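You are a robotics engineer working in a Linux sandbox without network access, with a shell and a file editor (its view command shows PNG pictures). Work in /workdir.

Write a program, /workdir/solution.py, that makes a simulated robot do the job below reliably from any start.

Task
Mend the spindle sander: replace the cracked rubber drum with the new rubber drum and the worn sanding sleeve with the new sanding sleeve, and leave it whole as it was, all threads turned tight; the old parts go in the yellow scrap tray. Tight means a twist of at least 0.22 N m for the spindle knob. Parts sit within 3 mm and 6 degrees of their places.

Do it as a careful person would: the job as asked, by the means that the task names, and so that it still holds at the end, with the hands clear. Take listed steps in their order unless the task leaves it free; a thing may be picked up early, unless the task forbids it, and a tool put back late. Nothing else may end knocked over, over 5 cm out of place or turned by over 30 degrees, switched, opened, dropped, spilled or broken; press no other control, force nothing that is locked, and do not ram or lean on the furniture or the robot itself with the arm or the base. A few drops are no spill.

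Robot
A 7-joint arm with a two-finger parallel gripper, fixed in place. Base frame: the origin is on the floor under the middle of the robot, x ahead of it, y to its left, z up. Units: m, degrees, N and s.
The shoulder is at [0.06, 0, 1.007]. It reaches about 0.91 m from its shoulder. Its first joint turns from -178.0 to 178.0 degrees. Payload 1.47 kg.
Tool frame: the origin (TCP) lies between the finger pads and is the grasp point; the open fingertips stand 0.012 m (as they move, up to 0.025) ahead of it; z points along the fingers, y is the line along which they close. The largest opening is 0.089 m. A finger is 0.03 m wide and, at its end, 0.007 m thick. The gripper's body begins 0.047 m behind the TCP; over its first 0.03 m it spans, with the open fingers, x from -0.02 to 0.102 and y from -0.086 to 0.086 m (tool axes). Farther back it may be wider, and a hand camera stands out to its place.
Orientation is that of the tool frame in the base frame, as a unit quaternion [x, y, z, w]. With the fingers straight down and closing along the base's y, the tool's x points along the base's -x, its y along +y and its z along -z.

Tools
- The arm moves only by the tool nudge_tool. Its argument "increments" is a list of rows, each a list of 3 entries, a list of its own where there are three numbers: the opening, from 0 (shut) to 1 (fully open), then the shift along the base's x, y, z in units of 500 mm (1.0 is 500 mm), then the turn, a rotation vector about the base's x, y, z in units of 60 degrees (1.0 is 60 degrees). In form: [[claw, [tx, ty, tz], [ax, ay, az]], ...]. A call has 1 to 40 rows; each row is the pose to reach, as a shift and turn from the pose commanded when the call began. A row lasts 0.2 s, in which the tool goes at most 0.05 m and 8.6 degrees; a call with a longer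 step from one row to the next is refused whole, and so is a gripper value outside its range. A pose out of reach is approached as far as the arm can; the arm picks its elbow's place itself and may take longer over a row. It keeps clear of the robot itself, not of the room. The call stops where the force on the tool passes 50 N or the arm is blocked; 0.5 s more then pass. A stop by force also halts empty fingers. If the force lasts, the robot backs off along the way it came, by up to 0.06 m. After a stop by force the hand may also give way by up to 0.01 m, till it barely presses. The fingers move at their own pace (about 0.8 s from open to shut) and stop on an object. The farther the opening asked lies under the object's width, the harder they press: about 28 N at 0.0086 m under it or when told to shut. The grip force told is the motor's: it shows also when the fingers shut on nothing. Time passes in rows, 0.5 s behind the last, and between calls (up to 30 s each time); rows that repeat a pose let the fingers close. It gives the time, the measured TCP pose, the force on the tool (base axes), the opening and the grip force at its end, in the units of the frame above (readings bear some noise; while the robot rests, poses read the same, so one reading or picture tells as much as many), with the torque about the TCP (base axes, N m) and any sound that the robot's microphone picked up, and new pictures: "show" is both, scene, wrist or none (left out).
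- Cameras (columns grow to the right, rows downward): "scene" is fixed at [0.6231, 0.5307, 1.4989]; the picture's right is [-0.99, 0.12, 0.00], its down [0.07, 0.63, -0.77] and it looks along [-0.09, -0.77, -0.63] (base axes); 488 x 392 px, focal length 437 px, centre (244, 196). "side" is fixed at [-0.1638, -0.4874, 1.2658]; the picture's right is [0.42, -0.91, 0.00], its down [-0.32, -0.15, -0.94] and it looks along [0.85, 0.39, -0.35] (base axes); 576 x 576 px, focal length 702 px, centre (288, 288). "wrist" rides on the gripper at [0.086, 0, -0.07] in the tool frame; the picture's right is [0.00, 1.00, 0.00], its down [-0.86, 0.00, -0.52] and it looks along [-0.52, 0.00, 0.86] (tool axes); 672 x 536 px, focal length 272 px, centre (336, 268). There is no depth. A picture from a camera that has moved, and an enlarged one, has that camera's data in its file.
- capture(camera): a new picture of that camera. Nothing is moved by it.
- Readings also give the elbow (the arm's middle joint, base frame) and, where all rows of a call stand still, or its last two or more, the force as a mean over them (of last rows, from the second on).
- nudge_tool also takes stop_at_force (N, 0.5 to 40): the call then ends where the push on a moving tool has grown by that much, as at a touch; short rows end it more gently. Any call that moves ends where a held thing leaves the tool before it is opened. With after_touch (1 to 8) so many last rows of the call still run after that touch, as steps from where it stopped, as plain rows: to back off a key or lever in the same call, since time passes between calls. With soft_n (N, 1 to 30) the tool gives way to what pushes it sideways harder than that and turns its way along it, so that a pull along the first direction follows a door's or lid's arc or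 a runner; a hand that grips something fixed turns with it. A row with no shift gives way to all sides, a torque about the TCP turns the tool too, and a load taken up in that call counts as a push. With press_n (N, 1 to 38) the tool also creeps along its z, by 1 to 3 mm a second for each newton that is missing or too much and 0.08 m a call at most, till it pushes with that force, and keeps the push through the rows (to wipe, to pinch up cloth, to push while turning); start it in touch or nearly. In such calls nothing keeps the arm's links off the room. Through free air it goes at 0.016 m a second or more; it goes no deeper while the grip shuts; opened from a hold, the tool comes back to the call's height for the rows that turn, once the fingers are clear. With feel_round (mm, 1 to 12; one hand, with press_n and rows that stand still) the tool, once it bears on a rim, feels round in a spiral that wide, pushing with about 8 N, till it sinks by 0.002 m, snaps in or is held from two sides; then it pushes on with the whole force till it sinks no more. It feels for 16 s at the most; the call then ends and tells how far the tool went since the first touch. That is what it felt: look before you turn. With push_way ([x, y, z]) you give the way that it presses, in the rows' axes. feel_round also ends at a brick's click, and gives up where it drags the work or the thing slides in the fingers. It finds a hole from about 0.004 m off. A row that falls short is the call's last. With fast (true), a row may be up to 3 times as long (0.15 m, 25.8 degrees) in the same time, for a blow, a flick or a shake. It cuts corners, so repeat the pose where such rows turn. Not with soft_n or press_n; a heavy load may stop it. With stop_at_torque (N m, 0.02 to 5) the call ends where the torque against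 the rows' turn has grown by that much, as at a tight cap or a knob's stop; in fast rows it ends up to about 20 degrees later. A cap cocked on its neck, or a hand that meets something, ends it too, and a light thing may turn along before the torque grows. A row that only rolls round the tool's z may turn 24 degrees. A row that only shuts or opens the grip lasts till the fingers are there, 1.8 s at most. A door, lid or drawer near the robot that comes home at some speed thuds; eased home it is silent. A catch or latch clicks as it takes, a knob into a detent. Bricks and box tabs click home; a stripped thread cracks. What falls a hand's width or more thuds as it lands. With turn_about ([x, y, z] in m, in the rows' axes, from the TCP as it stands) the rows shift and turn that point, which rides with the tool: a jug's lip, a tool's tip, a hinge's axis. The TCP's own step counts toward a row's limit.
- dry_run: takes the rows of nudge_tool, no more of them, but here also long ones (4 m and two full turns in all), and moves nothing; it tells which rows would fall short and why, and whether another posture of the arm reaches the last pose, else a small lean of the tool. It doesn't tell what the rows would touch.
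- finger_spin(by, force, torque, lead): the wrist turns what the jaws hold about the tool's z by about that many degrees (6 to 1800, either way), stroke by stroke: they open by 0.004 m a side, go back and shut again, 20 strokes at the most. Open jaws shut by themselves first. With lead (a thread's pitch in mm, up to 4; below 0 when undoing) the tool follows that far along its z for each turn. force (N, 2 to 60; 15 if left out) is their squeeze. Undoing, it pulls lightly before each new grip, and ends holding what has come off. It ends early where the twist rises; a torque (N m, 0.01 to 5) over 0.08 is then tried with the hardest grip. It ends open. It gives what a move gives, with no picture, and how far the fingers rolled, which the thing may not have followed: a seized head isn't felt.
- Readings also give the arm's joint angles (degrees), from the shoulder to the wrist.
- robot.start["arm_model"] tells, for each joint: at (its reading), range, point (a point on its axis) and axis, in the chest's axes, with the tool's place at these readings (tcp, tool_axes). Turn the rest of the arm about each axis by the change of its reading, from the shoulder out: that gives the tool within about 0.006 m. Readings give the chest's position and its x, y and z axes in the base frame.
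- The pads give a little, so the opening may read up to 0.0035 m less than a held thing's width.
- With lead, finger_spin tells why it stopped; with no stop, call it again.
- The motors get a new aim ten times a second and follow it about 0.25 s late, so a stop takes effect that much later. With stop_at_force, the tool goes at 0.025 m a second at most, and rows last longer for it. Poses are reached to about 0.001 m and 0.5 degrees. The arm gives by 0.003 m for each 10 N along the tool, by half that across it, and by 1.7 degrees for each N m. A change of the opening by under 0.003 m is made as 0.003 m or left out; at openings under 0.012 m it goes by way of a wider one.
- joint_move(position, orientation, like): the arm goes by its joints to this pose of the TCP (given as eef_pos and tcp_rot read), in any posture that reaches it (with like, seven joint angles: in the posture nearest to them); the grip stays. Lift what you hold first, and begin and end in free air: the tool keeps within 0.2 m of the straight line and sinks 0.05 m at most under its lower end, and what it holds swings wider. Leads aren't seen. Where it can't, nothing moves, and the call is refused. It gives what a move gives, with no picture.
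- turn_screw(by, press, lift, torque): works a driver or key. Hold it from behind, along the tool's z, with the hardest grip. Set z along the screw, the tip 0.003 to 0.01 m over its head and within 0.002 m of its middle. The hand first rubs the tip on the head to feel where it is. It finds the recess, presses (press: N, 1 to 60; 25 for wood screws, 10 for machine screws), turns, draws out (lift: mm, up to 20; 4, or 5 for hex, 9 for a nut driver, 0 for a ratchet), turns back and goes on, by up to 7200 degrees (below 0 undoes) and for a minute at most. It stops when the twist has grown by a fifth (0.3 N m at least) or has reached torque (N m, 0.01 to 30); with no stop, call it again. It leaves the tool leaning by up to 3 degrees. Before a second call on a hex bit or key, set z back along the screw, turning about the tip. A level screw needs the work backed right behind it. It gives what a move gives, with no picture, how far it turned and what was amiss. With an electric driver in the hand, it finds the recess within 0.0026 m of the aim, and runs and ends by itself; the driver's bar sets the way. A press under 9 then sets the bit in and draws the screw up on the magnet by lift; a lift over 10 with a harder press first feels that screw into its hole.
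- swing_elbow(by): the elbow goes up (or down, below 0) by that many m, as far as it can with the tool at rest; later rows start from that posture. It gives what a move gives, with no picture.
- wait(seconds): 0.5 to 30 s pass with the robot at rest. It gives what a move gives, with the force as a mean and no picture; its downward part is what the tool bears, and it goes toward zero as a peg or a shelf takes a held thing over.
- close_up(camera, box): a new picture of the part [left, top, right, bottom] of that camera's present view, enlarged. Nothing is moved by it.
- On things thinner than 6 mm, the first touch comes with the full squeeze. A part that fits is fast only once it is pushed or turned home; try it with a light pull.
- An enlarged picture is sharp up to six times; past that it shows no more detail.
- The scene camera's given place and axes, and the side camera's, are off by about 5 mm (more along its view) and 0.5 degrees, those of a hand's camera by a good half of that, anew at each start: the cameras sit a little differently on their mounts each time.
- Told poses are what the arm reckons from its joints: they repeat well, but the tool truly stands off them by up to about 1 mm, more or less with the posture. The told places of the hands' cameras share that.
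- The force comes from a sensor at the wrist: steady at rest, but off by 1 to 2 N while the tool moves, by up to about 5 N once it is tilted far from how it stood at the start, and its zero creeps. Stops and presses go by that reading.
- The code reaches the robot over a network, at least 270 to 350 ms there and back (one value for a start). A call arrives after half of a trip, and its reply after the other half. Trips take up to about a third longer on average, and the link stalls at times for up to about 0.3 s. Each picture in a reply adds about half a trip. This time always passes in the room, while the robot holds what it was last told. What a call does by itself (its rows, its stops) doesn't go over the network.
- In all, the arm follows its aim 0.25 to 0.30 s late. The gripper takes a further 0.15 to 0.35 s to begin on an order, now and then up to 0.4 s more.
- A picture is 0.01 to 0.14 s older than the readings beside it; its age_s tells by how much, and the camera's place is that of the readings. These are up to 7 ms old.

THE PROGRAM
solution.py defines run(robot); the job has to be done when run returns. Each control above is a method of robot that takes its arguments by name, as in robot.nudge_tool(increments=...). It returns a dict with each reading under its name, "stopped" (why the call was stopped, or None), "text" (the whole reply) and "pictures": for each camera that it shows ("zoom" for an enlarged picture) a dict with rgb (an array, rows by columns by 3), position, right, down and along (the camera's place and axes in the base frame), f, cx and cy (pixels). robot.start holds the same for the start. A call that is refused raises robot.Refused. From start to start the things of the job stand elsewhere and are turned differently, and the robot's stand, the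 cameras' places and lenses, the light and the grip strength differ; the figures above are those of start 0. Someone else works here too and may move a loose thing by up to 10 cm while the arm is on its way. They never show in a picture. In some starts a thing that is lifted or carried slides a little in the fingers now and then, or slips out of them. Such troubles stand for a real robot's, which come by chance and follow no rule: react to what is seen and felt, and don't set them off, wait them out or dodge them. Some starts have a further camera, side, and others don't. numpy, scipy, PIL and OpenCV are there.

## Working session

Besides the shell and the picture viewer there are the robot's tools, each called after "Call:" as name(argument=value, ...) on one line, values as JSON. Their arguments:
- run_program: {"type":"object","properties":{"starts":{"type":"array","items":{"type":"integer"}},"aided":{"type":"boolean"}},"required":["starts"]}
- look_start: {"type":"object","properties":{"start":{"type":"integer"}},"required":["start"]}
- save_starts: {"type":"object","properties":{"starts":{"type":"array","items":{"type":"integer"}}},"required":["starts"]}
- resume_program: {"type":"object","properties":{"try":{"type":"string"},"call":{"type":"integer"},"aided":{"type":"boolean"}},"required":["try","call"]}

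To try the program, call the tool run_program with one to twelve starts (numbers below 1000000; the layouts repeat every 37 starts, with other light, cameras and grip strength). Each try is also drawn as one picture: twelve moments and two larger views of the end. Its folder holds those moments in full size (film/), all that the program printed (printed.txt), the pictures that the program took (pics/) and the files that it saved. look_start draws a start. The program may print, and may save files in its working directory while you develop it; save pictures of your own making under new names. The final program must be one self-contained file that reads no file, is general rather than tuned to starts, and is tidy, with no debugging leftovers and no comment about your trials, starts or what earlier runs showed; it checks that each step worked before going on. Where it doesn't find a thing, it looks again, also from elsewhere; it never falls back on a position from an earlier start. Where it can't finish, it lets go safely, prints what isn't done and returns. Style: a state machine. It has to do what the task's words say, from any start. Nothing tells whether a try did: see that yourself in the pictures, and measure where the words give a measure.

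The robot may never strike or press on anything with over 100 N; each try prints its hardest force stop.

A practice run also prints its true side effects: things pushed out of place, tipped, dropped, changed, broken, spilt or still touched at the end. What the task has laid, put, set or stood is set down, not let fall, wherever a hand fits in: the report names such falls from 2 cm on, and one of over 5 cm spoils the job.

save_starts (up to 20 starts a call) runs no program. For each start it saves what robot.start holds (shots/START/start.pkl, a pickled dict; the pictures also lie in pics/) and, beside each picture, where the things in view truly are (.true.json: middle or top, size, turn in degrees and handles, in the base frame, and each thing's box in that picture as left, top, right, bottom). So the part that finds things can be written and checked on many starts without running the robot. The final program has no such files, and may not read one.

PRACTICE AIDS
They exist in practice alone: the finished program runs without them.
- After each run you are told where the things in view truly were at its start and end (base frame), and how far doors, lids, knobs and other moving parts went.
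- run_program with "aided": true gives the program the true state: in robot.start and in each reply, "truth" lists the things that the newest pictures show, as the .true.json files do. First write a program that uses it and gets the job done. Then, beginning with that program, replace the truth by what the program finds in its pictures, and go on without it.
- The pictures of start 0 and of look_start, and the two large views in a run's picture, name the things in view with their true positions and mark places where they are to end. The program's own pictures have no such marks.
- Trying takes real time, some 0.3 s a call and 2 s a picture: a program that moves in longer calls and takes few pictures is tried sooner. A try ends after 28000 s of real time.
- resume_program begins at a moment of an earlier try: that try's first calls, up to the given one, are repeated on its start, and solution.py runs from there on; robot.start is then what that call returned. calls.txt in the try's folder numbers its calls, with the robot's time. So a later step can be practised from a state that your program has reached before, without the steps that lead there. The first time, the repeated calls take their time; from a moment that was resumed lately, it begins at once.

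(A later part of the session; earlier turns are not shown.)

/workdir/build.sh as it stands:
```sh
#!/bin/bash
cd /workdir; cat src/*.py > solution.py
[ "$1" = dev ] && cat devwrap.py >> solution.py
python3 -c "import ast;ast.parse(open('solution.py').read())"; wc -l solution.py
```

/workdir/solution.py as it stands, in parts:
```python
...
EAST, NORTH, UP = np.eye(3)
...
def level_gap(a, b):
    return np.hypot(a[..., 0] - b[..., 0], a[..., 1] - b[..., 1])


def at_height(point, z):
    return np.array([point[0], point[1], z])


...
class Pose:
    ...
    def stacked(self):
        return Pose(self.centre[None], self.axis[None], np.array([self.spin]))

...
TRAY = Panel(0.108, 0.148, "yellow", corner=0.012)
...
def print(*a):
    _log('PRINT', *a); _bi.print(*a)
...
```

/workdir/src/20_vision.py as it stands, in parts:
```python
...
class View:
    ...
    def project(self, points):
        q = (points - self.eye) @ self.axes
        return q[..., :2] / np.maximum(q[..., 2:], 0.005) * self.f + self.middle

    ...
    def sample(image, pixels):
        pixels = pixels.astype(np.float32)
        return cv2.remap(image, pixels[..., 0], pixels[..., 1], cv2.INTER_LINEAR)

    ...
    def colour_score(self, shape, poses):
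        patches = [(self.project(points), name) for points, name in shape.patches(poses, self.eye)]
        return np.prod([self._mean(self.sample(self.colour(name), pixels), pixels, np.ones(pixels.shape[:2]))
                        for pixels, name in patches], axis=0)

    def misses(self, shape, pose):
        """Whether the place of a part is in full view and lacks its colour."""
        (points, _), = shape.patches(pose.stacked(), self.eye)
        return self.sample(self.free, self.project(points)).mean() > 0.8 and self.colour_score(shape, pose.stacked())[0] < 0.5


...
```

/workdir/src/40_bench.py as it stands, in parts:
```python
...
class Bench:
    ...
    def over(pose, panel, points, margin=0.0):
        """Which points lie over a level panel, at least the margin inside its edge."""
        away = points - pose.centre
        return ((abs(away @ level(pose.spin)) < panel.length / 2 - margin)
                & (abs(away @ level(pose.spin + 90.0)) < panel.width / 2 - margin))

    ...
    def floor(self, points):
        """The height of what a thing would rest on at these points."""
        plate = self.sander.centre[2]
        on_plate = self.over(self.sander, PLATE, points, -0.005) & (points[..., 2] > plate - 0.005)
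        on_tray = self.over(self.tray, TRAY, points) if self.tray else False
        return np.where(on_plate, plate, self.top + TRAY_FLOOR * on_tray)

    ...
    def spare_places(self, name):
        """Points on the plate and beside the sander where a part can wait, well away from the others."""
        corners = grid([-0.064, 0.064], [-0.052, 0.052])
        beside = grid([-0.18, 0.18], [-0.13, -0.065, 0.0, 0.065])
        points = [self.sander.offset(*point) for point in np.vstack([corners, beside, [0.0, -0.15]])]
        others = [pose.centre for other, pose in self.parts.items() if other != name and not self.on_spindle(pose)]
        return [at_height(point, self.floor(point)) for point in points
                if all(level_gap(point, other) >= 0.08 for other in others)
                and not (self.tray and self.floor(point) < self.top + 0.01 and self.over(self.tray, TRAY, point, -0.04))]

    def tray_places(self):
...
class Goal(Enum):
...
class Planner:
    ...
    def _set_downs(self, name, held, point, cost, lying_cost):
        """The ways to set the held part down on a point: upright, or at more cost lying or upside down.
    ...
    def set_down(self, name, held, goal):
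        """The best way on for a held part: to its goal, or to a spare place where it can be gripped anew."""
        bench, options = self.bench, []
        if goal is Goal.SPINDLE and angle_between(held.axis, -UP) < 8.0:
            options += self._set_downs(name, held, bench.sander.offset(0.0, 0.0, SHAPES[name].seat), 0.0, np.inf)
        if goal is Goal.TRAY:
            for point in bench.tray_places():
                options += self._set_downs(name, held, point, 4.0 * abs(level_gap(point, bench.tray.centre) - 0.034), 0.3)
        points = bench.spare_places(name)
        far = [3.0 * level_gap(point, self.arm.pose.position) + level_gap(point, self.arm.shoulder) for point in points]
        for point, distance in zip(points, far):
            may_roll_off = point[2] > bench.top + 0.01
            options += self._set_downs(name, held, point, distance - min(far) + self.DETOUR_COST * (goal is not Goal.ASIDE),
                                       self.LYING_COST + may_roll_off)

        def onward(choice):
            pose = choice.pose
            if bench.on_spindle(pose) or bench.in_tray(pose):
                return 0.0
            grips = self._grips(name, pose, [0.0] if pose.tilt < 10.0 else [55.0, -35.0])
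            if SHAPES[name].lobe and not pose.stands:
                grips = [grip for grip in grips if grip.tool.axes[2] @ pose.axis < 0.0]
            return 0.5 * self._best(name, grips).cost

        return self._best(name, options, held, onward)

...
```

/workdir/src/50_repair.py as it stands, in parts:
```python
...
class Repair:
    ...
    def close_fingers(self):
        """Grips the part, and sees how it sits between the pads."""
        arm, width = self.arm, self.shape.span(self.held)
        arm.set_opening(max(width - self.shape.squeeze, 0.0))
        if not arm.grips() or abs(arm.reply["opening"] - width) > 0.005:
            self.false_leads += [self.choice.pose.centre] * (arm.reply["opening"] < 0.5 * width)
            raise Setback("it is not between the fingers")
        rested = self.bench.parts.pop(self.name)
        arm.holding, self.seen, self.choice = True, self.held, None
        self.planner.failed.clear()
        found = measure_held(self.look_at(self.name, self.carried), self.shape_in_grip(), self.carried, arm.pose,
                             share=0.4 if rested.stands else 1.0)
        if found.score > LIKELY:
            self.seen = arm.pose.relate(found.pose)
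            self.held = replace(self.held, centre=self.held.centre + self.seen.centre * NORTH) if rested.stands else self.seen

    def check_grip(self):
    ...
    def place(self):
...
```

```bash
cd /workdir && cp -r src old/src_031 && cat ed.py && python3 - <<'E'
import re
def sub(f,a,b):
    s=open('src/'+f).read(); assert s.count(a)==1,(f,a,s.count(a)); open('src/'+f,'w').write(s.replace(a,b))
sub('20_vision.py','''        return self.sample(self.free, self.project(points)).mean() > 0.8 and self.colour_score(shape, pose.stacked())[0] < 0.5
''','''        in_view = self.sample(self.free, self.project(points)).mean() > 0.8
        return in_view and self.colour_score(shape, pose.stacked())[0] < 0.5
''')
sub('40_bench.py','''        return [at_height(point, self.floor(point)) for point in points
                if all(level_gap(point, other) >= 0.08 for other in others)
                and not (self.tray and self.floor(point) < self.top + 0.01 and self.over(self.tray, TRAY, point, -0.04))]
''','''        places = [at_height(point, self.floor(point)) for point in points]
        return [place for place in places if all(level_gap(place, other) >= 0.08 for other in others)
                and not (self.tray and place[2] < self.top + 0.01 and self.over(self.tray, TRAY, place, -0.04))]
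''')
sub('40_bench.py','''                options += self._set_downs(name, held, point, 4.0 * abs(level_gap(point, bench.tray.centre) - 0.034), 0.3)
''','''                cost = 4.0 * abs(level_gap(point, bench.tray.centre) - 0.034)
                options += self._set_downs(name, held, point, cost, 0.3)
''')
sub('40_bench.py','''            may_roll_off = point[2] > bench.top + 0.01
            options += self._set_downs(name, held, point, distance - min(far) + self.DETOUR_COST * (goal is not Goal.ASIDE),
                                       self.LYING_COST + may_roll_off)
''','''            cost = distance - min(far) + self.DETOUR_COST * (goal is not Goal.ASIDE)
            may_roll_off = point[2] > bench.top + 0.01
            options += self._set_downs(name, held, point, cost, self.LYING_COST + may_roll_off)
''')
sub('50_repair.py','''            self.held = replace(self.held, centre=self.held.centre + self.seen.centre * NORTH) if rested.stands else self.seen
''','''            centred = replace(self.held, centre=self.held.centre + self.seen.centre * NORTH)
            self.held = centred if rested.stands else self.seen
''')
E
./build.sh; awk 'length>120{print FILENAME": "FNR": "length}' solution.py
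python3 - <<'E'
import ast,re,collections
s=open('/workdir/solution.py').read(); t=ast.parse(s)
names=collections.Counter(re.findall(r'[A-Za-z_][A-Za-z_0-9]*',s))
defs=set()
for n in ast.walk(t):
    if isinstance(n,(ast.FunctionDef,ast.ClassDef)): defs.add(n.name)
    elif isinstance(n,ast.Name) and isinstance(n.ctx,ast.Store): defs.add(n.id)
    elif isinstance(n,ast.Attribute) and isinstance(n.ctx,ast.Store): defs.add(n.attr)
    elif isinstance(n,ast.alias): defs.add(n.asname or n.name)
    elif isinstance(n,ast.arg): defs.add(n.arg)
print([d for d in defs if names[d]<2])
# unused locals / args per function
for f in ast.walk(t):
    if isinstance(f,ast.FunctionDef):
        st={n.id for n in ast.walk(f) if isinstance(n,ast.Name) and isinstance(n.ctx,ast.Store)}|{a.arg for a in f.args.args}
        ld={n.id for n in ast.walk(f) if isinstance(n,ast.Name) and isinstance(n.ctx,ast.Load)}
        u=st-ld-{'self','_','cls'}
        if u: print(f.name,u)
E
grep -n "#" solution.py | grep -v "# ---" | cut -c1-150
```

```text
def sub(f,a,b):
    f='/workdir/src/'+f+'.py'; s=open(f).read(); assert s.count(a)==1,(f,a,s.count(a)); open(f,'w').write(s.replace(a,b))
def between(f,a,b,new):
    f='/workdir/src/'+f+'.py'; s=open(f).read(); assert s.count(a)==1,(f,a,s.count(a)); i=s.index(a); j=s.index(b,i) if b else len(s); open(f,'w').write(s[:i]+new+s[j:])
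1825 solution.py
['inspect', '__bool__', 'unscrew', 'locate', 'let_go', '__post_init__', 'recover', 'tighten', '__getitem__', 'verify', 'pick', 'give_up', 'retreat']
outline {'eye'}
patches {'eye'}
outline {'eye'}
patches {'eye'}
23:# Geometry
107:# What the things look like
110:# Each colour is a test on brightness, log(red / green) and log(green / blue).
320:USUAL_PLATE_HEIGHT = 0.824  # a first guess only: the survey measures it
321:SANDER_HEIGHT = 0.084       # from the bench to the plate
323:STUD_TOP = 0.103            # over the plate
324:THREAD_RUN = 0.007          # how far the knob travels on its thread
328:# The sander's housing, foot, dust port and switch: their ranges along, across and over the plate's middle.
336:# Pictures, and matching shapes to them
548:# The hand and the arm
552:SPARE_OPENING = 0.018   # the fingers open this much wider than a part
553:PAD = 0.012             # the middle of the pads, ahead of the TCP
554:FINGERTIP = 0.0245      # ahead of the TCP, with a part in the grip
556:CAMERA = np.array([0.086, 0.0, -0.07])  # in the tool frame
557:WRIST_BACK, WRIST_ASIDE = 0.247, 0.076  # from the TCP to the arm's wrist
558:WRIST_REACH = 0.637     # from the shoulder
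560:MOST_ROLL = 140.0       # of the hand, from facing straight away from the robot
656:        self.opening = FULL_OPENING     # as asked
675:    # -- reach --
708:    # -- moves --
770:    # -- fingers --
788:    # -- camera --
809:# The bench: where things are, and where the hand has room
987:    HEADINGS = np.arange(-135.0, 136.0, 15.0)   # from straight away from the robot
994:        self.failed = []    # poses of the tool that have not worked
1202:# Finding things
1205:# The score that a match needs:
1206:CERTAIN = 0.48  # to end a search at once
1207:SURE = 0.40     # to be believed where the thing is not expected
1208:LIKELY = 0.25   # to be believed where it is
1209:FAINT = 0.15    # to be worth a closer look
1211:# How much better it has to be:
1212:SLANT_TOLL = 0.03   # in an odd pose, which has more freedom
1213:EDGE_TOLL = 0.13    # for a disc on its edge, which looks much like any straight line
1340:# The job, as a state machine
1344:    LOCATE = auto()     # find the sander
1345:    SURVEY = auto()     # measure it, the camera and the things round it
1346:    SEARCH = auto()     # look for the step's part
1348:    UNSCREW = auto()    # turn the knob off its thread
1352:    VERIFY = auto()     # see where the part has come to rest
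1353:    INSPECT = auto()    # see that the old parts are still in the tray
1354:    RECOVER = auto()    # get the hand free after a setback
1368:# Views of the insert: the hand's heading from straight away from the robot, its lean and its distance.
1372:MOST_SETBACKS = 12      # in one step
1373:TIGHT_TORQUE = 0.5      # N m at the wrist; the thread keeps well over the 0.22 that is asked
1374:SEATED = 0.0025         # how far from its seat a fitted part may be found
1382:        self.choice = None          # the grip or set-down that the hand is on its way to
1383:        self.held = Pose(np.zeros(3), -UP)  # the pose, in the tool frame, of the part in the fingers
1384:        self.seen = None            # and how the camera last made it out there
1385:        self.last_seen = None       # where the step's part was last known to be
1386:        self.false_leads = []       # and where it only seemed to be
1428:    # -- getting about and looking --
1533:    # -- gripping --
1604:    # -- states --
```

Call:
run_program(starts=[154,155,156,157,158,159,160,161,162,163,164,165], aided=false)

```text
start 154: the program ran to its end; ended at 874 s after 295 calls; force stops 0; side effects: none; picture: runs/032_start154/film.png
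truly, at the start (base frame, m): new rubber drum middle [0.547, -0.154, 0.77], turned 163.0 degrees; new sanding sleeve middle [0.698, -0.182, 0.77], turned 23.0 degrees; top flange middle [0.675, 0.06, 0.892], turned -90.0 degrees; spindle spacer middle [0.675, 0.06, 0.906], turned -90.0 degrees; spindle knob middle [0.675, 0.06, 0.925], turned -90.0 degrees; worn sanding sleeve middle [0.675, 0.06, 0.857], turned -90.0 degrees; yellow scrap tray top [0.633, 0.29, 0.744], turned -105.0 degrees
truly, at the end (base frame, m): new rubber drum middle [0.675, 0.061, 0.857], turned -175.0 degrees; new sanding sleeve middle [0.676, 0.061, 0.857], turned 47.0 degrees; top flange middle [0.675, 0.06, 0.892], turned -91.0 degrees; spindle spacer middle [0.675, 0.06, 0.906], turned -91.0 degrees; spindle knob middle [0.675, 0.06, 0.925], turned -94.0 degrees; cracked rubber drum middle [0.666, 0.283, 0.774], turned -64.0 degrees; worn sanding sleeve middle [0.599, 0.298, 0.774], turned -68.0 degrees; yellow scrap tray top [0.633, 0.29, 0.744], turned -105.0 degrees
The spindle knob is set aside.
The spindle spacer is set aside.
The top flange is set aside.
The worn sanding sleeve has slid in the fingers.
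The worn sanding sleeve is put in the scrap tray.
The cracked rubber drum is put in the scrap tray.
The new rubber drum is fitted on the spindle.
PICK, new sanding sleeve: it is not where it was thought to be
The new sanding sleeve is fitted on the spindle.
LIFT, top flange: it slipped out of the fingers
The top flange is fitted on the spindle.
The spindle spacer is fitted on the spindle.
The spindle knob is fitted on the spindle.

start 155: the program ran to its end; ended at 1007 s after 349 calls; force stops 0; side effects: none; picture: runs/032_start155/film.png
truly, at the start (base frame, m): new rubber drum middle [0.356, -0.348, 0.77], turned -36.0 degrees; new sanding sleeve middle [0.411, -0.389, 0.77], turned -139.0 degrees; top flange middle [0.484, -0.258, 0.892], turned -135.0 degrees; spindle spacer middle [0.484, -0.258, 0.906], turned -135.0 degrees; spindle knob middle [0.484, -0.258, 0.925], turned -135.0 degrees; worn sanding sleeve middle [0.484, -0.258, 0.857], turned -135.0 degrees; yellow scrap tray top [0.603, -0.091, 0.744], turned -130.0 degrees; scrap tray middle [0.603, -0.091, 0.755], turned -130.0 degrees
truly, at the end (base frame, m): new rubber drum middle [0.485, -0.258, 0.857], turned -101.0 degrees; new sanding sleeve middle [0.485, -0.258, 0.857], turned -122.0 degrees; top flange middle [0.485, -0.258, 0.892], turned -139.0 degrees; spindle spacer middle [0.485, -0.258, 0.906], turned -121.0 degrees; spindle knob middle [0.484, -0.258, 0.925], turned -128.0 degrees; cracked rubber drum middle [0.577, -0.068, 0.774], turned -113.0 degrees; worn sanding sleeve middle [0.629, -0.114, 0.774], turned -114.0 degrees; yellow scrap tray top [0.603, -0.092, 0.744], turned -130.0 degrees; sander leaflet middle [0.69, -0.343, 0.873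], turned -135.0 degrees; scrap tray middle [0.603, -0.092, 0.755], turned -130.0 degrees
The spindle knob is set aside.
The spindle spacer is set aside.
The top flange is set aside.
The worn sanding sleeve is put in the scrap tray.
The cracked rubber drum is put in the scrap tray.
PICK, new rubber drum: it is not where it was thought to be
PICK, new rubber drum: the arm falls short
The new rubber drum is fitted on the spindle.
The new sanding sleeve is fitted on the spindle.
The top flange is fitted on the spindle.
The spindle spacer is fitted on the spindle.
The spindle knob is fitted on the spindle.

start 156: the program ran to its end; ended at 855 s after 271 calls; force stops 0; side effects: none; picture: runs/032_start156/film.png
truly, at the start (base frame, m): new rubber drum middle [0.505, -0.481, 0.77], turned 58.0 degrees; new sanding sleeve middle [0.424, -0.459, 0.77], turned -43.0 degrees; top flange middle [0.59, -0.294, 0.892], turned -135.0 degrees; spindle spacer middle [0.59, -0.294, 0.906], turned -135.0 degrees; spindle knob middle [0.59, -0.294, 0.925], turned -135.0 degrees; worn sanding sleeve middle [0.59, -0.294, 0.857], turned -135.0 degrees; yellow scrap tray top [0.714, -0.096, 0.744], turned -141.0 degrees
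truly, at the end (base frame, m): new rubber drum middle [0.591, -0.293, 0.857], turned 75.0 degrees; new sanding sleeve middle [0.591, -0.293, 0.857], turned -19.0 degrees; top flange middle [0.59, -0.294, 0.892], turned -137.0 degrees; spindle spacer middle [0.591, -0.294, 0.906], turned -136.0 degrees; spindle knob middle [0.59, -0.294, 0.925], turned -129.0 degrees; cracked rubber drum middle [0.691, -0.07, 0.774], turned -112.0 degrees; worn sanding sleeve middle [0.734, -0.123, 0.774], turned -112.0 degrees; yellow scrap tray top [0.714, -0.096, 0.744], turned -141.0 degrees
The spindle knob is set aside.
The spindle spacer is set aside.
The top flange is set aside.
The worn sanding sleeve is put in the scrap tray.
The cracked rubber drum is put in the scrap tray.
The new rubber drum is fitted on the spindle.
The new sanding sleeve is fitted on the spindle.
The top flange is fitted on the spindle.
The spindle spacer is fitted on the spindle.
The spindle knob is fitted on the spindle.

start 157: the program ran to its end; ended at 790 s after 251 calls; force stops 0; side effects: none; picture: runs/032_start157/film.png
truly, at the start (base frame, m): new rubber drum middle [0.34, -0.321, 0.77], turned 90.0 degrees; new sanding sleeve middle [0.347, -0.56, 0.77], turned -82.0 degrees; top flange middle [0.484, -0.4, 0.892], turned -135.0 degrees; spindle spacer middle [0.484, -0.4, 0.906], turned -135.0 degrees; spindle knob middle [0.484, -0.4, 0.925], turned -135.0 degrees; worn sanding sleeve middle [0.484, -0.4, 0.857], turned -135.0 degrees; yellow scrap tray top [0.55, -0.217, 0.744], turned -107.0 degrees
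truly, at the end (base frame, m): new rubber drum middle [0.484, -0.399, 0.857], turned 95.0 degrees; new sanding sleeve middle [0.484, -0.399, 0.857], turned -62.0 degrees; top flange middle [0.484, -0.4, 0.892], turned -136.0 degrees; spindle spacer middle [0.484, -0.4, 0.906], turned -135.0 degrees; spindle knob middle [0.484, -0.4, 0.925], turned -137.0 degrees; cracked rubber drum middle [0.517, -0.206, 0.774], turned -116.0 degrees; worn sanding sleeve middle [0.582, -0.226, 0.774], turned -121.0 degrees; yellow scrap tray top [0.55, -0.217, 0.744], turned -107.0 degrees; scrap tray middle [0.55, -0.217, 0.755], turned -107.0 degrees
The spindle knob is set aside.
The spindle spacer is set aside.
The top flange is set aside.
The worn sanding sleeve is put in the scrap tray.
The cracked rubber drum is put in the scrap tray.
The new rubber drum is fitted on the spindle.
The new sanding sleeve is fitted on the spindle.
The top flange is fitted on the spindle.
The spindle spacer is fitted on the spindle.
The spindle knob is fitted on the spindle.

start 158: the program ran to its end; ended at 884 s after 291 calls; force stops 0; side effects: none; picture: runs/032_start158/film.png
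truly, at the start (base frame, m): new rubber drum middle [0.437, -0.383, 0.77], turned 87.0 degrees; new sanding sleeve middle [0.429, -0.3, 0.77], turned 115.0 degrees; top flange middle [0.59, -0.293, 0.892], turned -135.0 degrees; spindle spacer middle [0.59, -0.293, 0.906], turned -135.0 degrees; spindle knob middle [0.59, -0.293, 0.925], turned -135.0 degrees; worn sanding sleeve middle [0.59, -0.293, 0.857], turned -135.0 degrees; yellow scrap tray top [0.742, -0.107, 0.744], turned -115.0 degrees
truly, at the end (base frame, m): new rubber drum middle [0.591, -0.294, 0.857], turned 177.0 degrees; new sanding sleeve middle [0.591, -0.294, 0.857], turned 125.0 degrees; top flange middle [0.591, -0.293, 0.892], turned -137.0 degrees; spindle spacer middle [0.59, -0.294, 0.906], turned -177.0 degrees; spindle knob middle [0.59, -0.293, 0.925], turned -129.0 degrees; cracked rubber drum middle [0.753, -0.087, 0.774], turned 172.0 degrees; worn sanding sleeve middle [0.71, -0.092, 0.774], turned -110.0 degrees; yellow scrap tray top [0.742, -0.107, 0.744], turned -115.0 degrees
The spindle knob is set aside.
The spindle spacer has slid in the fingers.
The spindle spacer is set aside.
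The top flange is set aside.
The worn sanding sleeve has slid in the fingers.
The worn sanding sleeve is put in the scrap tray.
The cracked rubber drum is put in the scrap tray.
The new rubber drum has slid in the fingers.
The new rubber drum is fitted on the spindle.
The new sanding sleeve is fitted on the spindle.
The top flange is fitted on the spindle.
PLACE, spindle spacer: it slipped out of the fingers
The spindle spacer is fitted on the spindle.
The spindle knob is fitted on the spindle.

start 159: the program ran to its end; ended at 872 s after 282 calls; force stops 0; side effects: none; picture: runs/032_start159/film.png
truly, at the start (base frame, m): new rubber drum middle [0.464, -0.345, 0.77], turned 166.0 degrees; new sanding sleeve middle [0.555, -0.392, 0.77], turned 26.0 degrees; top flange middle [0.626, -0.258, 0.892], turned -135.0 degrees; spindle spacer middle [0.626, -0.258, 0.906], turned -135.0 degrees; spindle knob middle [0.626, -0.258, 0.925], turned -135.0 degrees; worn sanding sleeve middle [0.626, -0.258, 0.857], turned -135.0 degrees; yellow scrap tray top [0.77, -0.081, 0.744], turned -135.0 degrees
truly, at the end (base frame, m): new rubber drum middle [0.626, -0.258, 0.857], turned -89.0 degrees; new sanding sleeve middle [0.626, -0.258, 0.857], turned 54.0 degrees; top flange middle [0.625, -0.258, 0.892], turned 159.0 degrees; spindle spacer middle [0.626, -0.258, 0.906], turned -133.0 degrees; spindle knob middle [0.626, -0.258, 0.925], turned 175.0 degrees; cracked rubber drum middle [0.793, -0.104, 0.774], turned 152.0 degrees; worn sanding sleeve middle [0.745, -0.057, 0.774], turned -110.0 degrees; yellow scrap tray top [0.77, -0.081, 0.744], turned -135.0 degrees
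The spindle knob is set aside.
The spindle spacer is set aside.
The top flange is set aside.
The worn sanding sleeve is put in the scrap tray.
The cracked rubber drum is put in the scrap tray.
The new rubber drum has slid in the fingers.
The new rubber drum is fitted on the spindle.
The new sanding sleeve is fitted on the spindle.
LIFT, top flange: it slipped out of the fingers
PLACE, top flange: it slipped out of the fingers
The top flange is fitted on the spindle.
The spindle spacer is fitted on the spindle.
The spindle knob is fitted on the spindle.

start 160: the program ran to its end; ended at 807 s after 252 calls; force stops 0; side effects: none; picture: runs/032_start160/film.png
truly, at the start (base frame, m): new rubber drum middle [0.546, -0.503, 0.77], turned -88.0 degrees; new sanding sleeve middle [0.437, -0.41, 0.77], turned 147.0 degrees; top flange middle [0.59, -0.223, 0.892], turned -135.0 degrees; spindle spacer middle [0.59, -0.223, 0.906], turned -135.0 degrees; spindle knob middle [0.59, -0.223, 0.925], turned -135.0 degrees; worn sanding sleeve middle [0.59, -0.223, 0.857], turned -135.0 degrees; yellow scrap tray top [0.75, -0.026, 0.744], turned -124.0 degrees
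truly, at the end (base frame, m): new rubber drum middle [0.59, -0.223, 0.857], turned -96.0 degrees; new sanding sleeve middle [0.59, -0.223, 0.857], turned 170.0 degrees; top flange middle [0.591, -0.223, 0.892], turned -132.0 degrees; spindle spacer middle [0.591, -0.223, 0.906], turned -120.0 degrees; spindle knob middle [0.59, -0.223, 0.925], turned 177.0 degrees; cracked rubber drum middle [0.737, -0.044, 0.774], turned 94.0 degrees; worn sanding sleeve middle [0.722, -0.004, 0.774], turned -112.0 degrees; yellow scrap tray top [0.75, -0.026, 0.744], turned -124.0 degrees
The spindle knob has slid in the fingers.
The spindle knob is set aside.
The spindle spacer is set aside.
The top flange is set aside.
The worn sanding sleeve is put in the scrap tray.
The cracked rubber drum has slid in the fingers.
The cracked rubber drum is put in the scrap tray.
The new rubber drum is fitted on the spindle.
The new sanding sleeve is fitted on the spindle.
The top flange is fitted on the spindle.
The spindle spacer is fitted on the spindle.
The spindle knob is fitted on the spindle.

start 161: the program ran to its end; ended at 825 s after 258 calls; force stops 0; side effects: none; picture: runs/032_start161/film.png
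truly, at the start (base frame, m): new rubber drum middle [0.399, -0.528, 0.77], turned 162.0 degrees; new sanding sleeve middle [0.365, -0.4, 0.77], turned 122.0 degrees; top flange middle [0.52, -0.294, 0.892], turned -135.0 degrees; spindle spacer middle [0.52, -0.294, 0.906], turned -135.0 degrees; spindle knob middle [0.52, -0.294, 0.925], turned -135.0 degrees; worn sanding sleeve middle [0.52, -0.294, 0.857], turned -135.0 degrees; yellow scrap tray top [0.618, -0.125, 0.744], turned -138.0 degrees
truly, at the end (base frame, m): new rubber drum middle [0.52, -0.294, 0.857], turned -173.0 degrees; new sanding sleeve middle [0.52, -0.294, 0.857], turned 141.0 degrees; top flange middle [0.52, -0.294, 0.892], turned -135.0 degrees; spindle spacer middle [0.52, -0.293, 0.906], turned -137.0 degrees; spindle knob middle [0.52, -0.294, 0.925], turned -130.0 degrees; cracked rubber drum middle [0.593, -0.099, 0.774], turned -116.0 degrees; worn sanding sleeve middle [0.643, -0.148, 0.774], turned -116.0 degrees; yellow scrap tray top [0.618, -0.125, 0.744], turned -138.0 degrees; scrap tray middle [0.618, -0.125, 0.755], turned -138.0 degrees
The spindle knob is set aside.
The spindle spacer is set aside.
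The top flange is set aside.
The worn sanding sleeve is put in the scrap tray.
The cracked rubber drum is put in the scrap tray.
The new rubber drum is fitted on the spindle.
The new sanding sleeve is fitted on the spindle.
The top flange is fitted on the spindle.
The spindle spacer is fitted on the spindle.
The spindle knob is fitted on the spindle.

start 162: the program ran to its end; ended at 834 s after 258 calls; force stops 0; side effects: none; picture: runs/032_start162/film.png
truly, at the start (base frame, m): new rubber drum middle [0.554, -0.412, 0.77], turned 29.0 degrees; new sanding sleeve middle [0.445, -0.374, 0.77], turned -4.0 degrees; top flange middle [0.555, -0.258, 0.892], turned -135.0 degrees; spindle spacer middle [0.555, -0.258, 0.906], turned -135.0 degrees; spindle knob middle [0.555, -0.258, 0.925], turned -135.0 degrees; worn sanding sleeve middle [0.555, -0.258, 0.857], turned -135.0 degrees; yellow scrap tray top [0.675, -0.099, 0.744], turned -107.0 degrees
truly, at the end (base frame, m): new rubber drum middle [0.555, -0.258, 0.857], turned 41.0 degrees; new sanding sleeve middle [0.555, -0.259, 0.857], turned 12.0 degrees; top flange middle [0.555, -0.258, 0.892], turned -135.0 degrees; spindle spacer middle [0.555, -0.259, 0.906], turned -136.0 degrees; spindle knob middle [0.555, -0.258, 0.925], turned 174.0 degrees; cracked rubber drum middle [0.707, -0.11, 0.774], turned -115.0 degrees; worn sanding sleeve middle [0.642, -0.088, 0.774], turned -116.0 degrees; yellow scrap tray top [0.675, -0.099, 0.744], turned -107.0 degrees
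The spindle knob has slid in the fingers.
The spindle knob is set aside.
The spindle spacer is set aside.
The top flange is set aside.
The worn sanding sleeve is put in the scrap tray.
The cracked rubber drum has slid in the fingers.
The cracked rubber drum is put in the scrap tray.
The new rubber drum is fitted on the spindle.
The new sanding sleeve is fitted on the spindle.
The top flange is fitted on the spindle.
The spindle spacer is fitted on the spindle.
The spindle knob is fitted on the spindle.

start 163: the program ran to its end; ended at 821 s after 266 calls; force stops 0; side effects: none; picture: runs/032_start163/film.png
truly, at the start (base frame, m): new rubber drum middle [0.402, -0.463, 0.77], turned -107.0 degrees; new sanding sleeve middle [0.377, -0.215, 0.77], turned -75.0 degrees; top flange middle [0.52, -0.294, 0.892], turned -135.0 degrees; spindle spacer middle [0.52, -0.294, 0.906], turned -135.0 degrees; spindle knob middle [0.52, -0.294, 0.925], turned -135.0 degrees; worn sanding sleeve middle [0.52, -0.294, 0.857], turned -135.0 degrees; yellow scrap tray top [0.675, -0.145, 0.744], turned -156.0 degrees
truly, at the end (base frame, m): new rubber drum middle [0.52, -0.294, 0.857], turned -87.0 degrees; new sanding sleeve middle [0.52, -0.294, 0.857], turned -73.0 degrees; top flange middle [0.52, -0.294, 0.892], turned -139.0 degrees; spindle spacer middle [0.52, -0.294, 0.906], turned -139.0 degrees; spindle knob middle [0.52, -0.294, 0.925], turned -132.0 degrees; cracked rubber drum middle [0.661, -0.113, 0.774], turned -113.0 degrees; worn sanding sleeve middle [0.689, -0.175, 0.774], turned -118.0 degrees; yellow scrap tray top [0.675, -0.145, 0.744], turned -156.0 degrees
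The spindle knob is set aside.
The spindle spacer is set aside.
The top flange is set aside.
The worn sanding sleeve is put in the scrap tray.
The cracked rubber drum is put in the scrap tray.
The new rubber drum is fitted on the spindle.
The new sanding sleeve is fitted on the spindle.
The top flange is fitted on the spindle.
The spindle spacer is fitted on the spindle.
The spindle knob is fitted on the spindle.

start 164: the program ran to its end; ended at 848 s after 270 calls; force stops 0; side effects: none; picture: runs/032_start164/film.png
truly, at the start (base frame, m): new rubber drum middle [0.407, -0.551, 0.77], turned 34.0 degrees; new sanding sleeve middle [0.297, -0.239, 0.77], turned -26.0 degrees; top flange middle [0.449, -0.294, 0.892], turned -135.0 degrees; spindle spacer middle [0.449, -0.294, 0.906], turned -135.0 degrees; spindle knob middle [0.449, -0.294, 0.925], turned -135.0 degrees; worn sanding sleeve middle [0.449, -0.294, 0.857], turned -135.0 degrees; yellow scrap tray top [0.582, -0.138, 0.744], turned -126.0 degrees; sander leaflet middle [0.675, -0.337, 0.873], turned -133.0 degrees; scrap tray middle [0.582, -0.138, 0.755], turned -126.0 degrees
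truly, at the end (base frame, m): new rubber drum middle [0.449, -0.293, 0.857], turned 33.0 degrees; new sanding sleeve middle [0.45, -0.293, 0.857], turned 18.0 degrees; top flange middle [0.449, -0.294, 0.892], turned -136.0 degrees; spindle spacer middle [0.449, -0.293, 0.906], turned -136.0 degrees; spindle knob middle [0.449, -0.294, 0.925], turned -133.0 degrees; cracked rubber drum middle [0.554, -0.117, 0.774], turned -97.0 degrees; worn sanding sleeve middle [0.61, -0.157, 0.774], turned -115.0 degrees; yellow scrap tray top [0.582, -0.138, 0.744], turned -126.0 degrees; sander leaflet middle [0.675, -0.337, 0.873], turned -133.0 degrees; scrap tray middle [0.582, -0.138, 0.755], turned -126.0 degrees
The spindle knob is set aside.
The spindle spacer is set aside.
The top flange is set aside.
The worn sanding sleeve is put in the scrap tray.
The cracked rubber drum is put in the scrap tray.
The new rubber drum is fitted on the spindle.
The new sanding sleeve is fitted on the spindle.
The top flange is fitted on the spindle.
The spindle spacer is fitted on the spindle.
The spindle knob is fitted on the spindle.

start 165: the program ran to its end; ended at 826 s after 273 calls; force stops 0; side effects: none; picture: runs/032_start165/film.png
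truly, at the start (base frame, m): new rubber drum middle [0.408, -0.533, 0.77], turned -86.0 degrees; new sanding sleeve middle [0.274, -0.4, 0.77], turned 22.0 degrees; top flange middle [0.484, -0.329, 0.892], turned -135.0 degrees; spindle spacer middle [0.484, -0.329, 0.906], turned -135.0 degrees; spindle knob middle [0.484, -0.329, 0.925], turned -135.0 degrees; worn sanding sleeve middle [0.484, -0.329, 0.857], turned -135.0 degrees; yellow scrap tray top [0.591, -0.167, 0.744], turned -137.0 degrees
truly, at the end (base frame, m): new rubber drum middle [0.485, -0.329, 0.857], turned -58.0 degrees; new sanding sleeve middle [0.485, -0.329, 0.857], turned 41.0 degrees; top flange middle [0.484, -0.328, 0.892], turned -137.0 degrees; spindle spacer middle [0.484, -0.329, 0.906], turned -140.0 degrees; spindle knob middle [0.484, -0.329, 0.925], turned -136.0 degrees; cracked rubber drum middle [0.569, -0.138, 0.774], turned -112.0 degrees; worn sanding sleeve middle [0.614, -0.192, 0.774], turned -118.0 degrees; yellow scrap tray top [0.591, -0.167, 0.744], turned -137.0 degrees; scrap tray middle [0.591, -0.167, 0.755], turned -137.0 degrees
The spindle knob is set aside.
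The spindle spacer is set aside.
The top flange is set aside.
The worn sanding sleeve is put in the scrap tray.
The cracked rubber drum is put in the scrap tray.
The new rubber drum is fitted on the spindle.
The new sanding sleeve is fitted on the spindle.
The top flange is fitted on the spindle.
The spindle spacer is fitted on the spindle.
The spindle knob is fitted on the spindle.
```

```bash
cd /workdir && ls runs/032_start159 && for s in 154 159 160 162; do echo "== $s"; grep -n "finger_spin" runs/032_start$s/calls.txt | cut -c1-400; done; tail -5 runs/032_start159/calls.txt | cut -c1-300
```

```text
calls.txt
film
film.png
pics
printed.txt
solution.py
== 154
27:27 121.9 s finger_spin
28:28 188.3 s finger_spin
29:29 251.6 s finger_spin
288:288 756.0 s finger_spin
289:289 822.4 s finger_spin
290:290 862.4 s finger_spin
== 159
27:27 121.5 s finger_spin
28:28 187.6 s finger_spin
29:29 248.8 s finger_spin
275:275 757.6 s finger_spin
276:276 823.3 s finger_spin
277:277 861.3 s finger_spin
== 160
30:30 123.2 s finger_spin
31:31 187.2 s finger_spin
32:32 250.6 s finger_spin
245:245 693.9 s finger_spin
246:246 758.4 s finger_spin
247:247 796.6 s finger_spin
== 162
27:27 122.8 s finger_spin
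28:28 189.0 s finger_spin
29:29 252.2 s finger_spin
251:251 717.0 s finger_spin
252:252 783.5 s finger_spin
253:253 823.0 s finger_spin
278 862.8 s nudge_tool
279 863.2 s close_up
280 867.0 s nudge_tool
281 867.4 s capture
282 872.1 s nudge_tool
```

View /workdir/runs/032_start159/film.png

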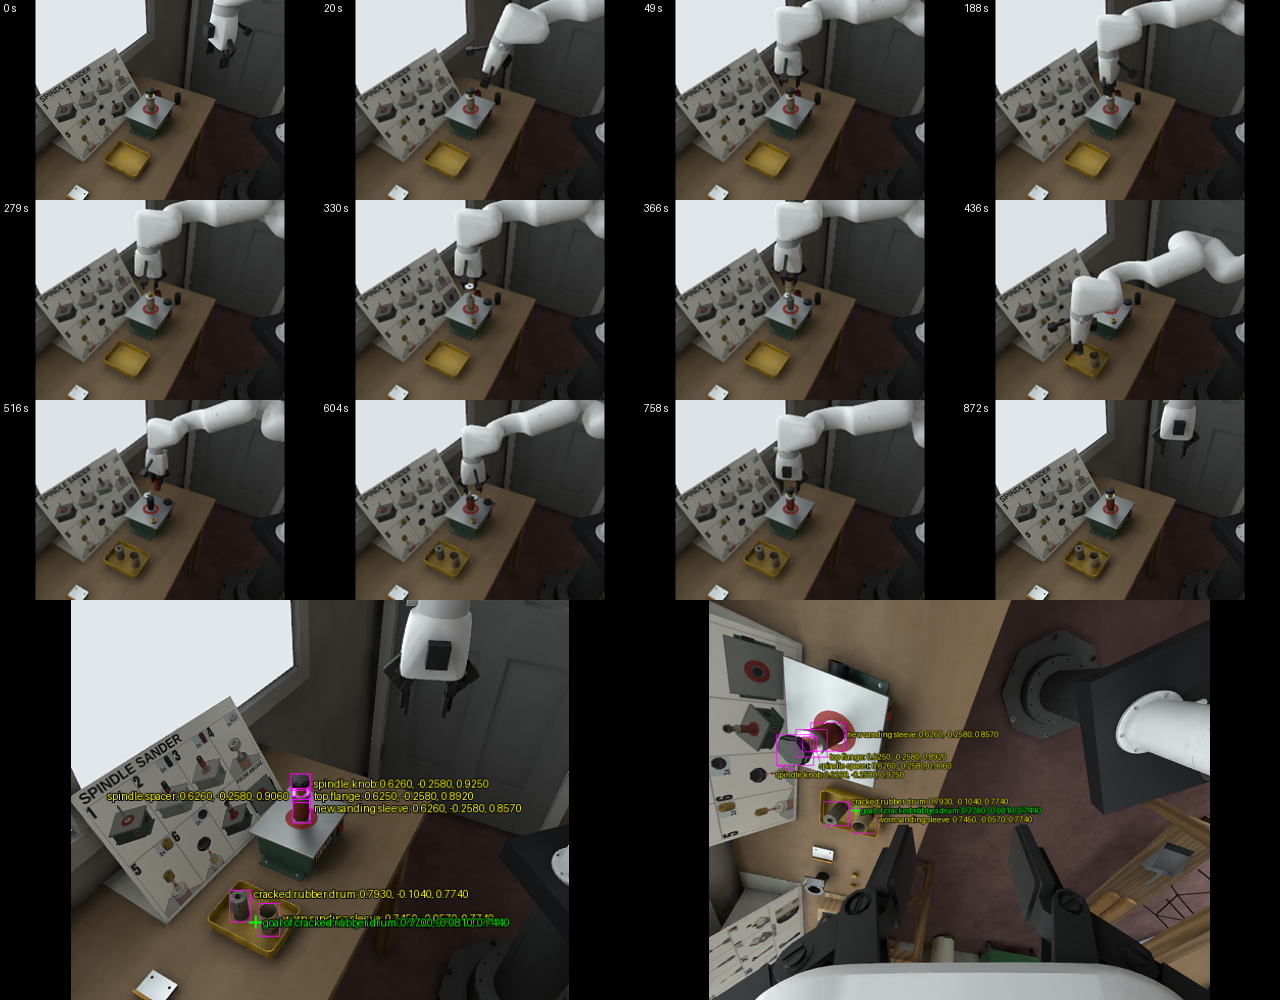

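```bash
cd /workdir && grep -h "finger.*'by': 900" runs/02[345]_start*/log.txt | grep STOP | sed 's/.*STOP //' | cut -c1-260 | sed 's/[0-9]\+/N/g' | sort | uniq -c | sort -rn | head; echo; for d in runs/025_start13[2-8] runs/025_start14*; do echo $d; grep "finger.*'by': 900" $d/log.txt | tail -1 | sed 's/.*torque.: 0.5[^}]*}//' | cut -c1-420; done
```

```text
     25 the twist at the wrist rose to the torque asked for ['fingers rolled: N.N', 'strokes: N']

runs/025_start132
 p[0.4492, -0.2929, 0.9421] h-124 l0.8 F[-0.8, -0.5, 0.4] Tz0.01 op0.0557 g0.1 j[-16, 5, -22, 115, 1, 60, 86] STOP the twist at the wrist rose to the torque asked for ['fingers rolled: 368.0', 'strokes: 4']
runs/025_start133
 p[0.4849, -0.2576, 0.942] h-118 l1.0 F[-1.2, 0.6, -0.7] Tz0.01 op0.0556 g0.1 j[-12, 7, -20, 113, 2, 61, 86] STOP the twist at the wrist rose to the torque asked for ['fingers rolled: 368.0', 'strokes: 4']
runs/025_start134
 p[0.5552, -0.2587, 0.9422] h-111 l1.5 F[-0.5, -0.2, -0.2] Tz-0.02 op0.057 g0.1 j[-8, 20, -23, 96, 8, 66, 79] STOP the twist at the wrist rose to the torque asked for ['fingers rolled: 389.0', 'strokes: 4']
runs/025_start135
 p[0.5907, -0.2217, 0.9413] h-28 l1.4 F[-0.3, -0.5, -0.1] Tz0.0 op0.0557 g0.1 j[-15, 23, -9, 91, 4, 68, 3] STOP the twist at the wrist rose to the torque asked for ['fingers rolled: 442.0', 'strokes: 5']
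runs/025_start136
 p[0.5199, -0.2929, 0.9421] h-116 l0.8 F[0.2, 0.5, 0.1] Tz0.0 op0.0555 g0.0 j[-11, 17, -25, 102, 8, 63, 78] STOP the twist at the wrist rose to the torque asked for ['fingers rolled: 390.0', 'strokes: 4']
runs/025_start137
 p[0.4853, -0.3284, 0.9421] h-120 l1.3 F[0.5, 0.0, 0.1] Tz-0.01 op0.0555 g0.0 j[-6, 18, -35, 102, 10, 65, 75] STOP the twist at the wrist rose to the torque asked for ['fingers rolled: 384.0', 'strokes: 5']
runs/025_start138
 p[0.5542, -0.4003, 0.9428] h-124 l1.0 F[0.3, -0.4, -0.6] Tz0.01 op0.0566 g0.1 j[-22, 38, -25, 71, 15, 75, 77] STOP the twist at the wrist rose to the torque asked for ['fingers rolled: 390.0', 'strokes: 4']
runs/025_start140
 p[0.5548, -0.1863, 0.9424] h-101 l0.8 F[0.2, -0.5, -0.9] Tz0.01 op0.0555 g0.0 j[-5, 12, -17, 106, 5, 61, 78] STOP the twist at the wrist rose to the torque asked for ['fingers rolled: 379.0', 'strokes: 4']
runs/025_start141
 p[0.5192, -0.3642, 0.9423] h-123 l1.0 F[0.5, 0.4, 0.3] Tz-0.01 op0.0556 g0.1 j[-17, 26, -27, 90, 13, 67, 76] STOP the twist at the wrist rose to the torque asked for ['fingers rolled: 388.0', 'strokes: 4']
runs/025_start142
 p[0.5543, -0.3991, 0.941] h-124 l1.1 F[-0.3, 0.0, 0.1] Tz-0.02 op0.0568 g0.1 j[-22, 36, -25, 75, 16, 72, 77] STOP the twist at the wrist rose to the torque asked for ['fingers rolled: 388.0', 'strokes: 4']
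runs/025_start143
 p[0.6262, -0.2578, 0.9422] h-111 l1.2 F[0.3, -0.1, -0.1] Tz-0.01 op0.0554 g0.1 j[-10, 34, -21, 76, 12, 73, 79] STOP the twist at the wrist rose to the torque asked for ['fingers rolled: 389.0', 'strokes: 4']
```

```bash
cd /workdir && cat x_knob.py | head -60; ls runs/032_start159/pics | tail -5; sed -n 268,282p runs/032_start159/calls.txt; sed -n 283,296p runs/032_start154/calls.txt; cp solution.py old/final_032.py
```

```text
def _main(rep, state):
    arm, b = rep.arm, rep.bench
    P = b.sander.offset(-0.04, -0.165); az = arm.azimuth(P)
    arm.move(Tool.facing(at_height(P, 0.95), -45))
    arm.move(Tool.facing(at_height(P, 0.90), -45, LEAN))
    arm.move(Tool.facing(at_height(P, Z), -45, LEAN))
    arm.set_opening(0.06)
    arm.move(Tool.facing(at_height(P, 0.95), -45, LEAN)); arm.move(Tool.facing(at_height(P, 0.95), -45, 0))
    arm.look(); t = _G.truth[KNOB]; _bi.print(t)
    c = np.array(t['centre']) + _G.off
    for h, z in ((45, 0.86), (45, 0.81), (90, 0.83), (-45, 0.94), (-135, 0.86)):
        arm.move(Tool.facing(at_height(c, 0.95), h)); arm.move(Tool.facing(at_height(c, z), h))
        v = arm.look_at(SHAPES[KNOB].surface(Pose(c))); arm.move(Tool.facing(at_height(c, 0.95), h))
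LEAN, Z = 108, 0.80
297_zoom.png
309_zoom.json
309_zoom.png
312_wrist.json
312_wrist.png
268 693.2 s nudge_tool
269 693.5 s close_up
270 695.6 s nudge_tool
271 698.3 s nudge_tool
272 700.1 s nudge_tool
273 701.2 s nudge_tool
274 702.3 s nudge_tool
275 757.6 s finger_spin
276 823.3 s finger_spin
277 861.3 s finger_spin
278 862.8 s nudge_tool
279 863.2 s close_up
280 867.0 s nudge_tool
281 867.4 s capture
282 872.1 s nudge_tool
283 693.8 s nudge_tool
284 694.8 s nudge_tool
285 697.4 s nudge_tool
286 698.8 s nudge_tool
287 700.0 s nudge_tool
288 756.0 s finger_spin
289 822.4 s finger_spin
290 862.4 s finger_spin
291 863.9 s nudge_tool
292 864.2 s close_up
293 868.2 s nudge_tool
294 868.5 s capture
295 873.5 s nudge_tool
```

```bash
cd /workdir && cat > x_twist.py <<'E'
import numpy as np
def run(robot):
    r = robot.nudge_tool(increments=[[0.0,[0,0,0],[0,0,0]]]*8)
    r = robot.wait(seconds=1.0)
    print('gripped', r['opening'], r['grip_force'], r['ft_torque'])
    out = []
    for i in range(24):
        r = robot.nudge_tool(increments=[[0.0,[0,0,0],[0,0,(0.6 if i < 18 else 3.0)/60]]]*3)
        out.append(r['ft_torque'][2])
    print('twist while undoing', out)
E
cp x_twist.py solution.py
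```

```text
(no output)
```

Call:
resume_program(try="runs/032_start159", call=277)

```text
start 159: the program ran to its end; ended at 904 s after 26 calls; force stops 0; side effects: ss knob is still touched; picture: runs/033_start159/film.png
truly, at the start (base frame, m): new rubber drum middle [0.464, -0.345, 0.77], turned 166.0 degrees; new sanding sleeve middle [0.555, -0.392, 0.77], turned 26.0 degrees; top flange middle [0.626, -0.258, 0.892], turned -135.0 degrees; spindle spacer middle [0.626, -0.258, 0.906], turned -135.0 degrees; spindle knob middle [0.626, -0.258, 0.925], turned -135.0 degrees; worn sanding sleeve middle [0.626, -0.258, 0.857], turned -135.0 degrees; yellow scrap tray top [0.77, -0.081, 0.744], turned -135.0 degrees
truly, at the end (base frame, m): new rubber drum middle [0.626, -0.258, 0.857], turned -89.0 degrees; new sanding sleeve middle [0.626, -0.258, 0.857], turned 54.0 degrees; top flange middle [0.625, -0.258, 0.892], turned 159.0 degrees; spindle spacer middle [0.626, -0.258, 0.906], turned -133.0 degrees; spindle knob middle [0.626, -0.258, 0.925], turned -161.0 degrees; cracked rubber drum middle [0.793, -0.104, 0.774], turned 152.0 degrees; worn sanding sleeve middle [0.745, -0.057, 0.774], turned -110.0 degrees; yellow scrap tray top [0.77, -0.081, 0.744], turned -135.0 degrees; sander leaflet middle [0.844, -0.336, 0.873], turned -138.0 degrees; scrap tray middle [0.77, -0.081, 0.755], turned -135.0 degrees
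gripped 0.0367 28.1 [-0.13, -0.6, -0.09]
twist while undoing [-0.39, -0.06, -0.28, -0.4, -0.28, -0.36, -0.32, -0.3, -0.3, -0.34, -0.4, -0.35, -0.33, -0.34, -0.36, -0.28, -0.33, -0.42, -0.32, -0.31, -0.22, -0.21, -0.2, -0.24]
```

Call:
resume_program(try="runs/032_start154", call=290)

```text
start 154: the program ran to its end; ended at 903 s after 26 calls; force stops 0; side effects: ss knob is still touched; picture: runs/034_start154/film.png
truly, at the start (base frame, m): new rubber drum middle [0.547, -0.154, 0.77], turned 163.0 degrees; new sanding sleeve middle [0.698, -0.182, 0.77], turned 23.0 degrees; top flange middle [0.675, 0.06, 0.892], turned -90.0 degrees; spindle spacer middle [0.675, 0.06, 0.906], turned -90.0 degrees; spindle knob middle [0.675, 0.06, 0.925], turned -90.0 degrees; worn sanding sleeve middle [0.675, 0.06, 0.857], turned -90.0 degrees; yellow scrap tray top [0.633, 0.29, 0.744], turned -105.0 degrees
truly, at the end (base frame, m): new rubber drum middle [0.675, 0.061, 0.857], turned -175.0 degrees; new sanding sleeve middle [0.676, 0.061, 0.857], turned 47.0 degrees; top flange middle [0.675, 0.06, 0.892], turned -91.0 degrees; spindle spacer middle [0.675, 0.06, 0.906], turned -91.0 degrees; spindle knob middle [0.675, 0.06, 0.925], turned -70.0 degrees; cracked rubber drum middle [0.666, 0.283, 0.774], turned -64.0 degrees; worn sanding sleeve middle [0.599, 0.298, 0.774], turned -68.0 degrees; yellow scrap tray top [0.633, 0.29, 0.744], turned -105.0 degrees; sander leaflet middle [0.856, 0.096, 0.873], turned -89.0 degrees; scrap tray middle [0.633, 0.29, 0.755], turned -105.0 degrees
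gripped 0.0367 28.0 [-0.22, 0.44, -0.07]
twist while undoing [-0.18, -0.26, -0.28, -0.28, -0.31, -0.43, -0.4, -0.44, -0.44, -0.43, -0.34, -0.34, -0.37, -0.35, -0.31, -0.33, -0.35, -0.32, -0.3, -0.32, -0.32, -0.28, -0.13, -0.15]
```

```bash
cd /workdir && ./build.sh && cmp solution.py old/final_032.py && echo restored
```

```text
1825 solution.py
restored
```

```bash
cd /workdir && ls runs/032_start155/film && cat > endmont.py <<'E'
import sys,glob,cv2,numpy as np
ims=[]
for d in sorted(glob.glob(sys.argv[1])):
    f=sorted(glob.glob(d+'/film/*'))
    f=[x for x in f if x.endswith('.png')]
    im=cv2.imread(d+'/film.png')[600:1000,70:570].copy()
    im=(255*(im/255.)**0.7).astype(np.uint8)
    cv2.putText(im,d.split('start')[-1],(5,390),0,0.9,(255,255,255),2); ims.append(im)
while len(ims)%4: ims.append(np.zeros_like(ims[0]))
cv2.imwrite(sys.argv[2],np.vstack([np.hstack(ims[i:i+4]) for i in range(0,len(ims),4)]))
E
python3 endmont.py 'runs/032_start*' v/end032.png; sed -n 120,230p runs/032_start155/calls.txt | awk '{printf "%s %s %s | ", $1,$2,$4}'
```

```text
00_0s.png
01_18s.png
02_48s.png
03_249s.png
04_294s.png
05_345s.png
06_408s.png
07_480s.png
08_563s.png
09_699s.png
10_821s.png
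11_1007s.png
120 410.0 nudge_tool | 121 411.7 nudge_tool | 122 412.1 close_up | 123 417.5 nudge_tool | 124 419.0 nudge_tool | 125 419.5 close_up | 126 425.4 nudge_tool | 127 426.9 nudge_tool | 128 427.3 capture | 129 428.2 close_up | 130 430.1 nudge_tool | 131 435.1 nudge_tool | 132 439.6 nudge_tool | 133 441.4 nudge_tool | 134 442.9 nudge_tool | 135 443.3 capture | 136 444.2 close_up | 137 450.1 nudge_tool | 138 451.2 nudge_tool | 139 451.6 capture | 140 452.2 close_up | 141 453.4 nudge_tool | 142 454.6 nudge_tool | 143 457.7 nudge_tool | 144 458.0 capture | 145 459.1 close_up | 146 465.8 close_up | 147 472.2 dry_run | 148 473.0 dry_run | 149 473.5 dry_run | 150 480.2 dry_run | 151 482.5 dry_run | 152 483.3 dry_run | 153 484.0 dry_run | 154 484.7 dry_run | 155 485.4 dry_run | 156 486.4 dry_run | 157 486.9 dry_run | 158 489.9 dry_run | 159 490.4 dry_run | 160 490.9 dry_run | 161 491.2 dry_run | 162 497.0 nudge_tool | 163 498.1 nudge_tool | 164 499.3 nudge_tool | 165 500.4 nudge_tool | 166 505.3 nudge_tool | 167 506.4 nudge_tool | 168 506.8 capture | 169 507.9 close_up | 170 510.9 close_up | 171 517.6 close_up | 172 524.5 dry_run | 173 525.4 dry_run | 174 533.7 dry_run | 175 536.4 dry_run | 176 538.5 dry_run | 177 539.3 dry_run | 178 539.9 dry_run | 179 540.8 dry_run | 180 541.6 dry_run | 181 546.3 dry_run | 182 546.9 dry_run | 183 547.5 dry_run | 184 548.0 dry_run | 185 548.9 dry_run | 186 550.0 dry_run | 187 556.1 nudge_tool | 188 557.6 nudge_tool | 189 558.0 capture | 190 558.5 close_up | 191 562.9 dry_run | 192 563.7 dry_run | 193 570.7 dry_run | 194 574.5 dry_run | 195 576.1 dry_run | 196 576.9 dry_run | 197 577.4 dry_run | 198 578.2 dry_run | 199 579.0 dry_run | 200 583.3 dry_run | 201 583.8 dry_run | 202 584.3 dry_run | 203 584.8 dry_run | 204 586.1 dry_run | 205 587.2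 nudge_tool | 206 588.4 nudge_tool | 207 592.3 nudge_tool | 208 593.4 nudge_tool | 209 595.6 nudge_tool | 210 596.0 close_up | 211 600.9 nudge_tool | 212 601.2 close_up | 213 602.4 dry_run | 214 607.4 nudge_tool | 215 609.1 nudge_tool | 216 609.5 capture | 217 610.0 close_up | 218 611.1 dry_run | 219 612.2 nudge_tool | 220 613.3 nudge_tool | 221 614.5 nudge_tool | 222 615.6 nudge_tool | 223 620.5 nudge_tool | 224 625.7 nudge_tool | 225 627.2 nudge_tool | 226 628.7 nudge_tool | 227 629.1 capture | 228 629.6 close_up | 229 632.6 nudge_tool | 230 633.0 capture | 
```

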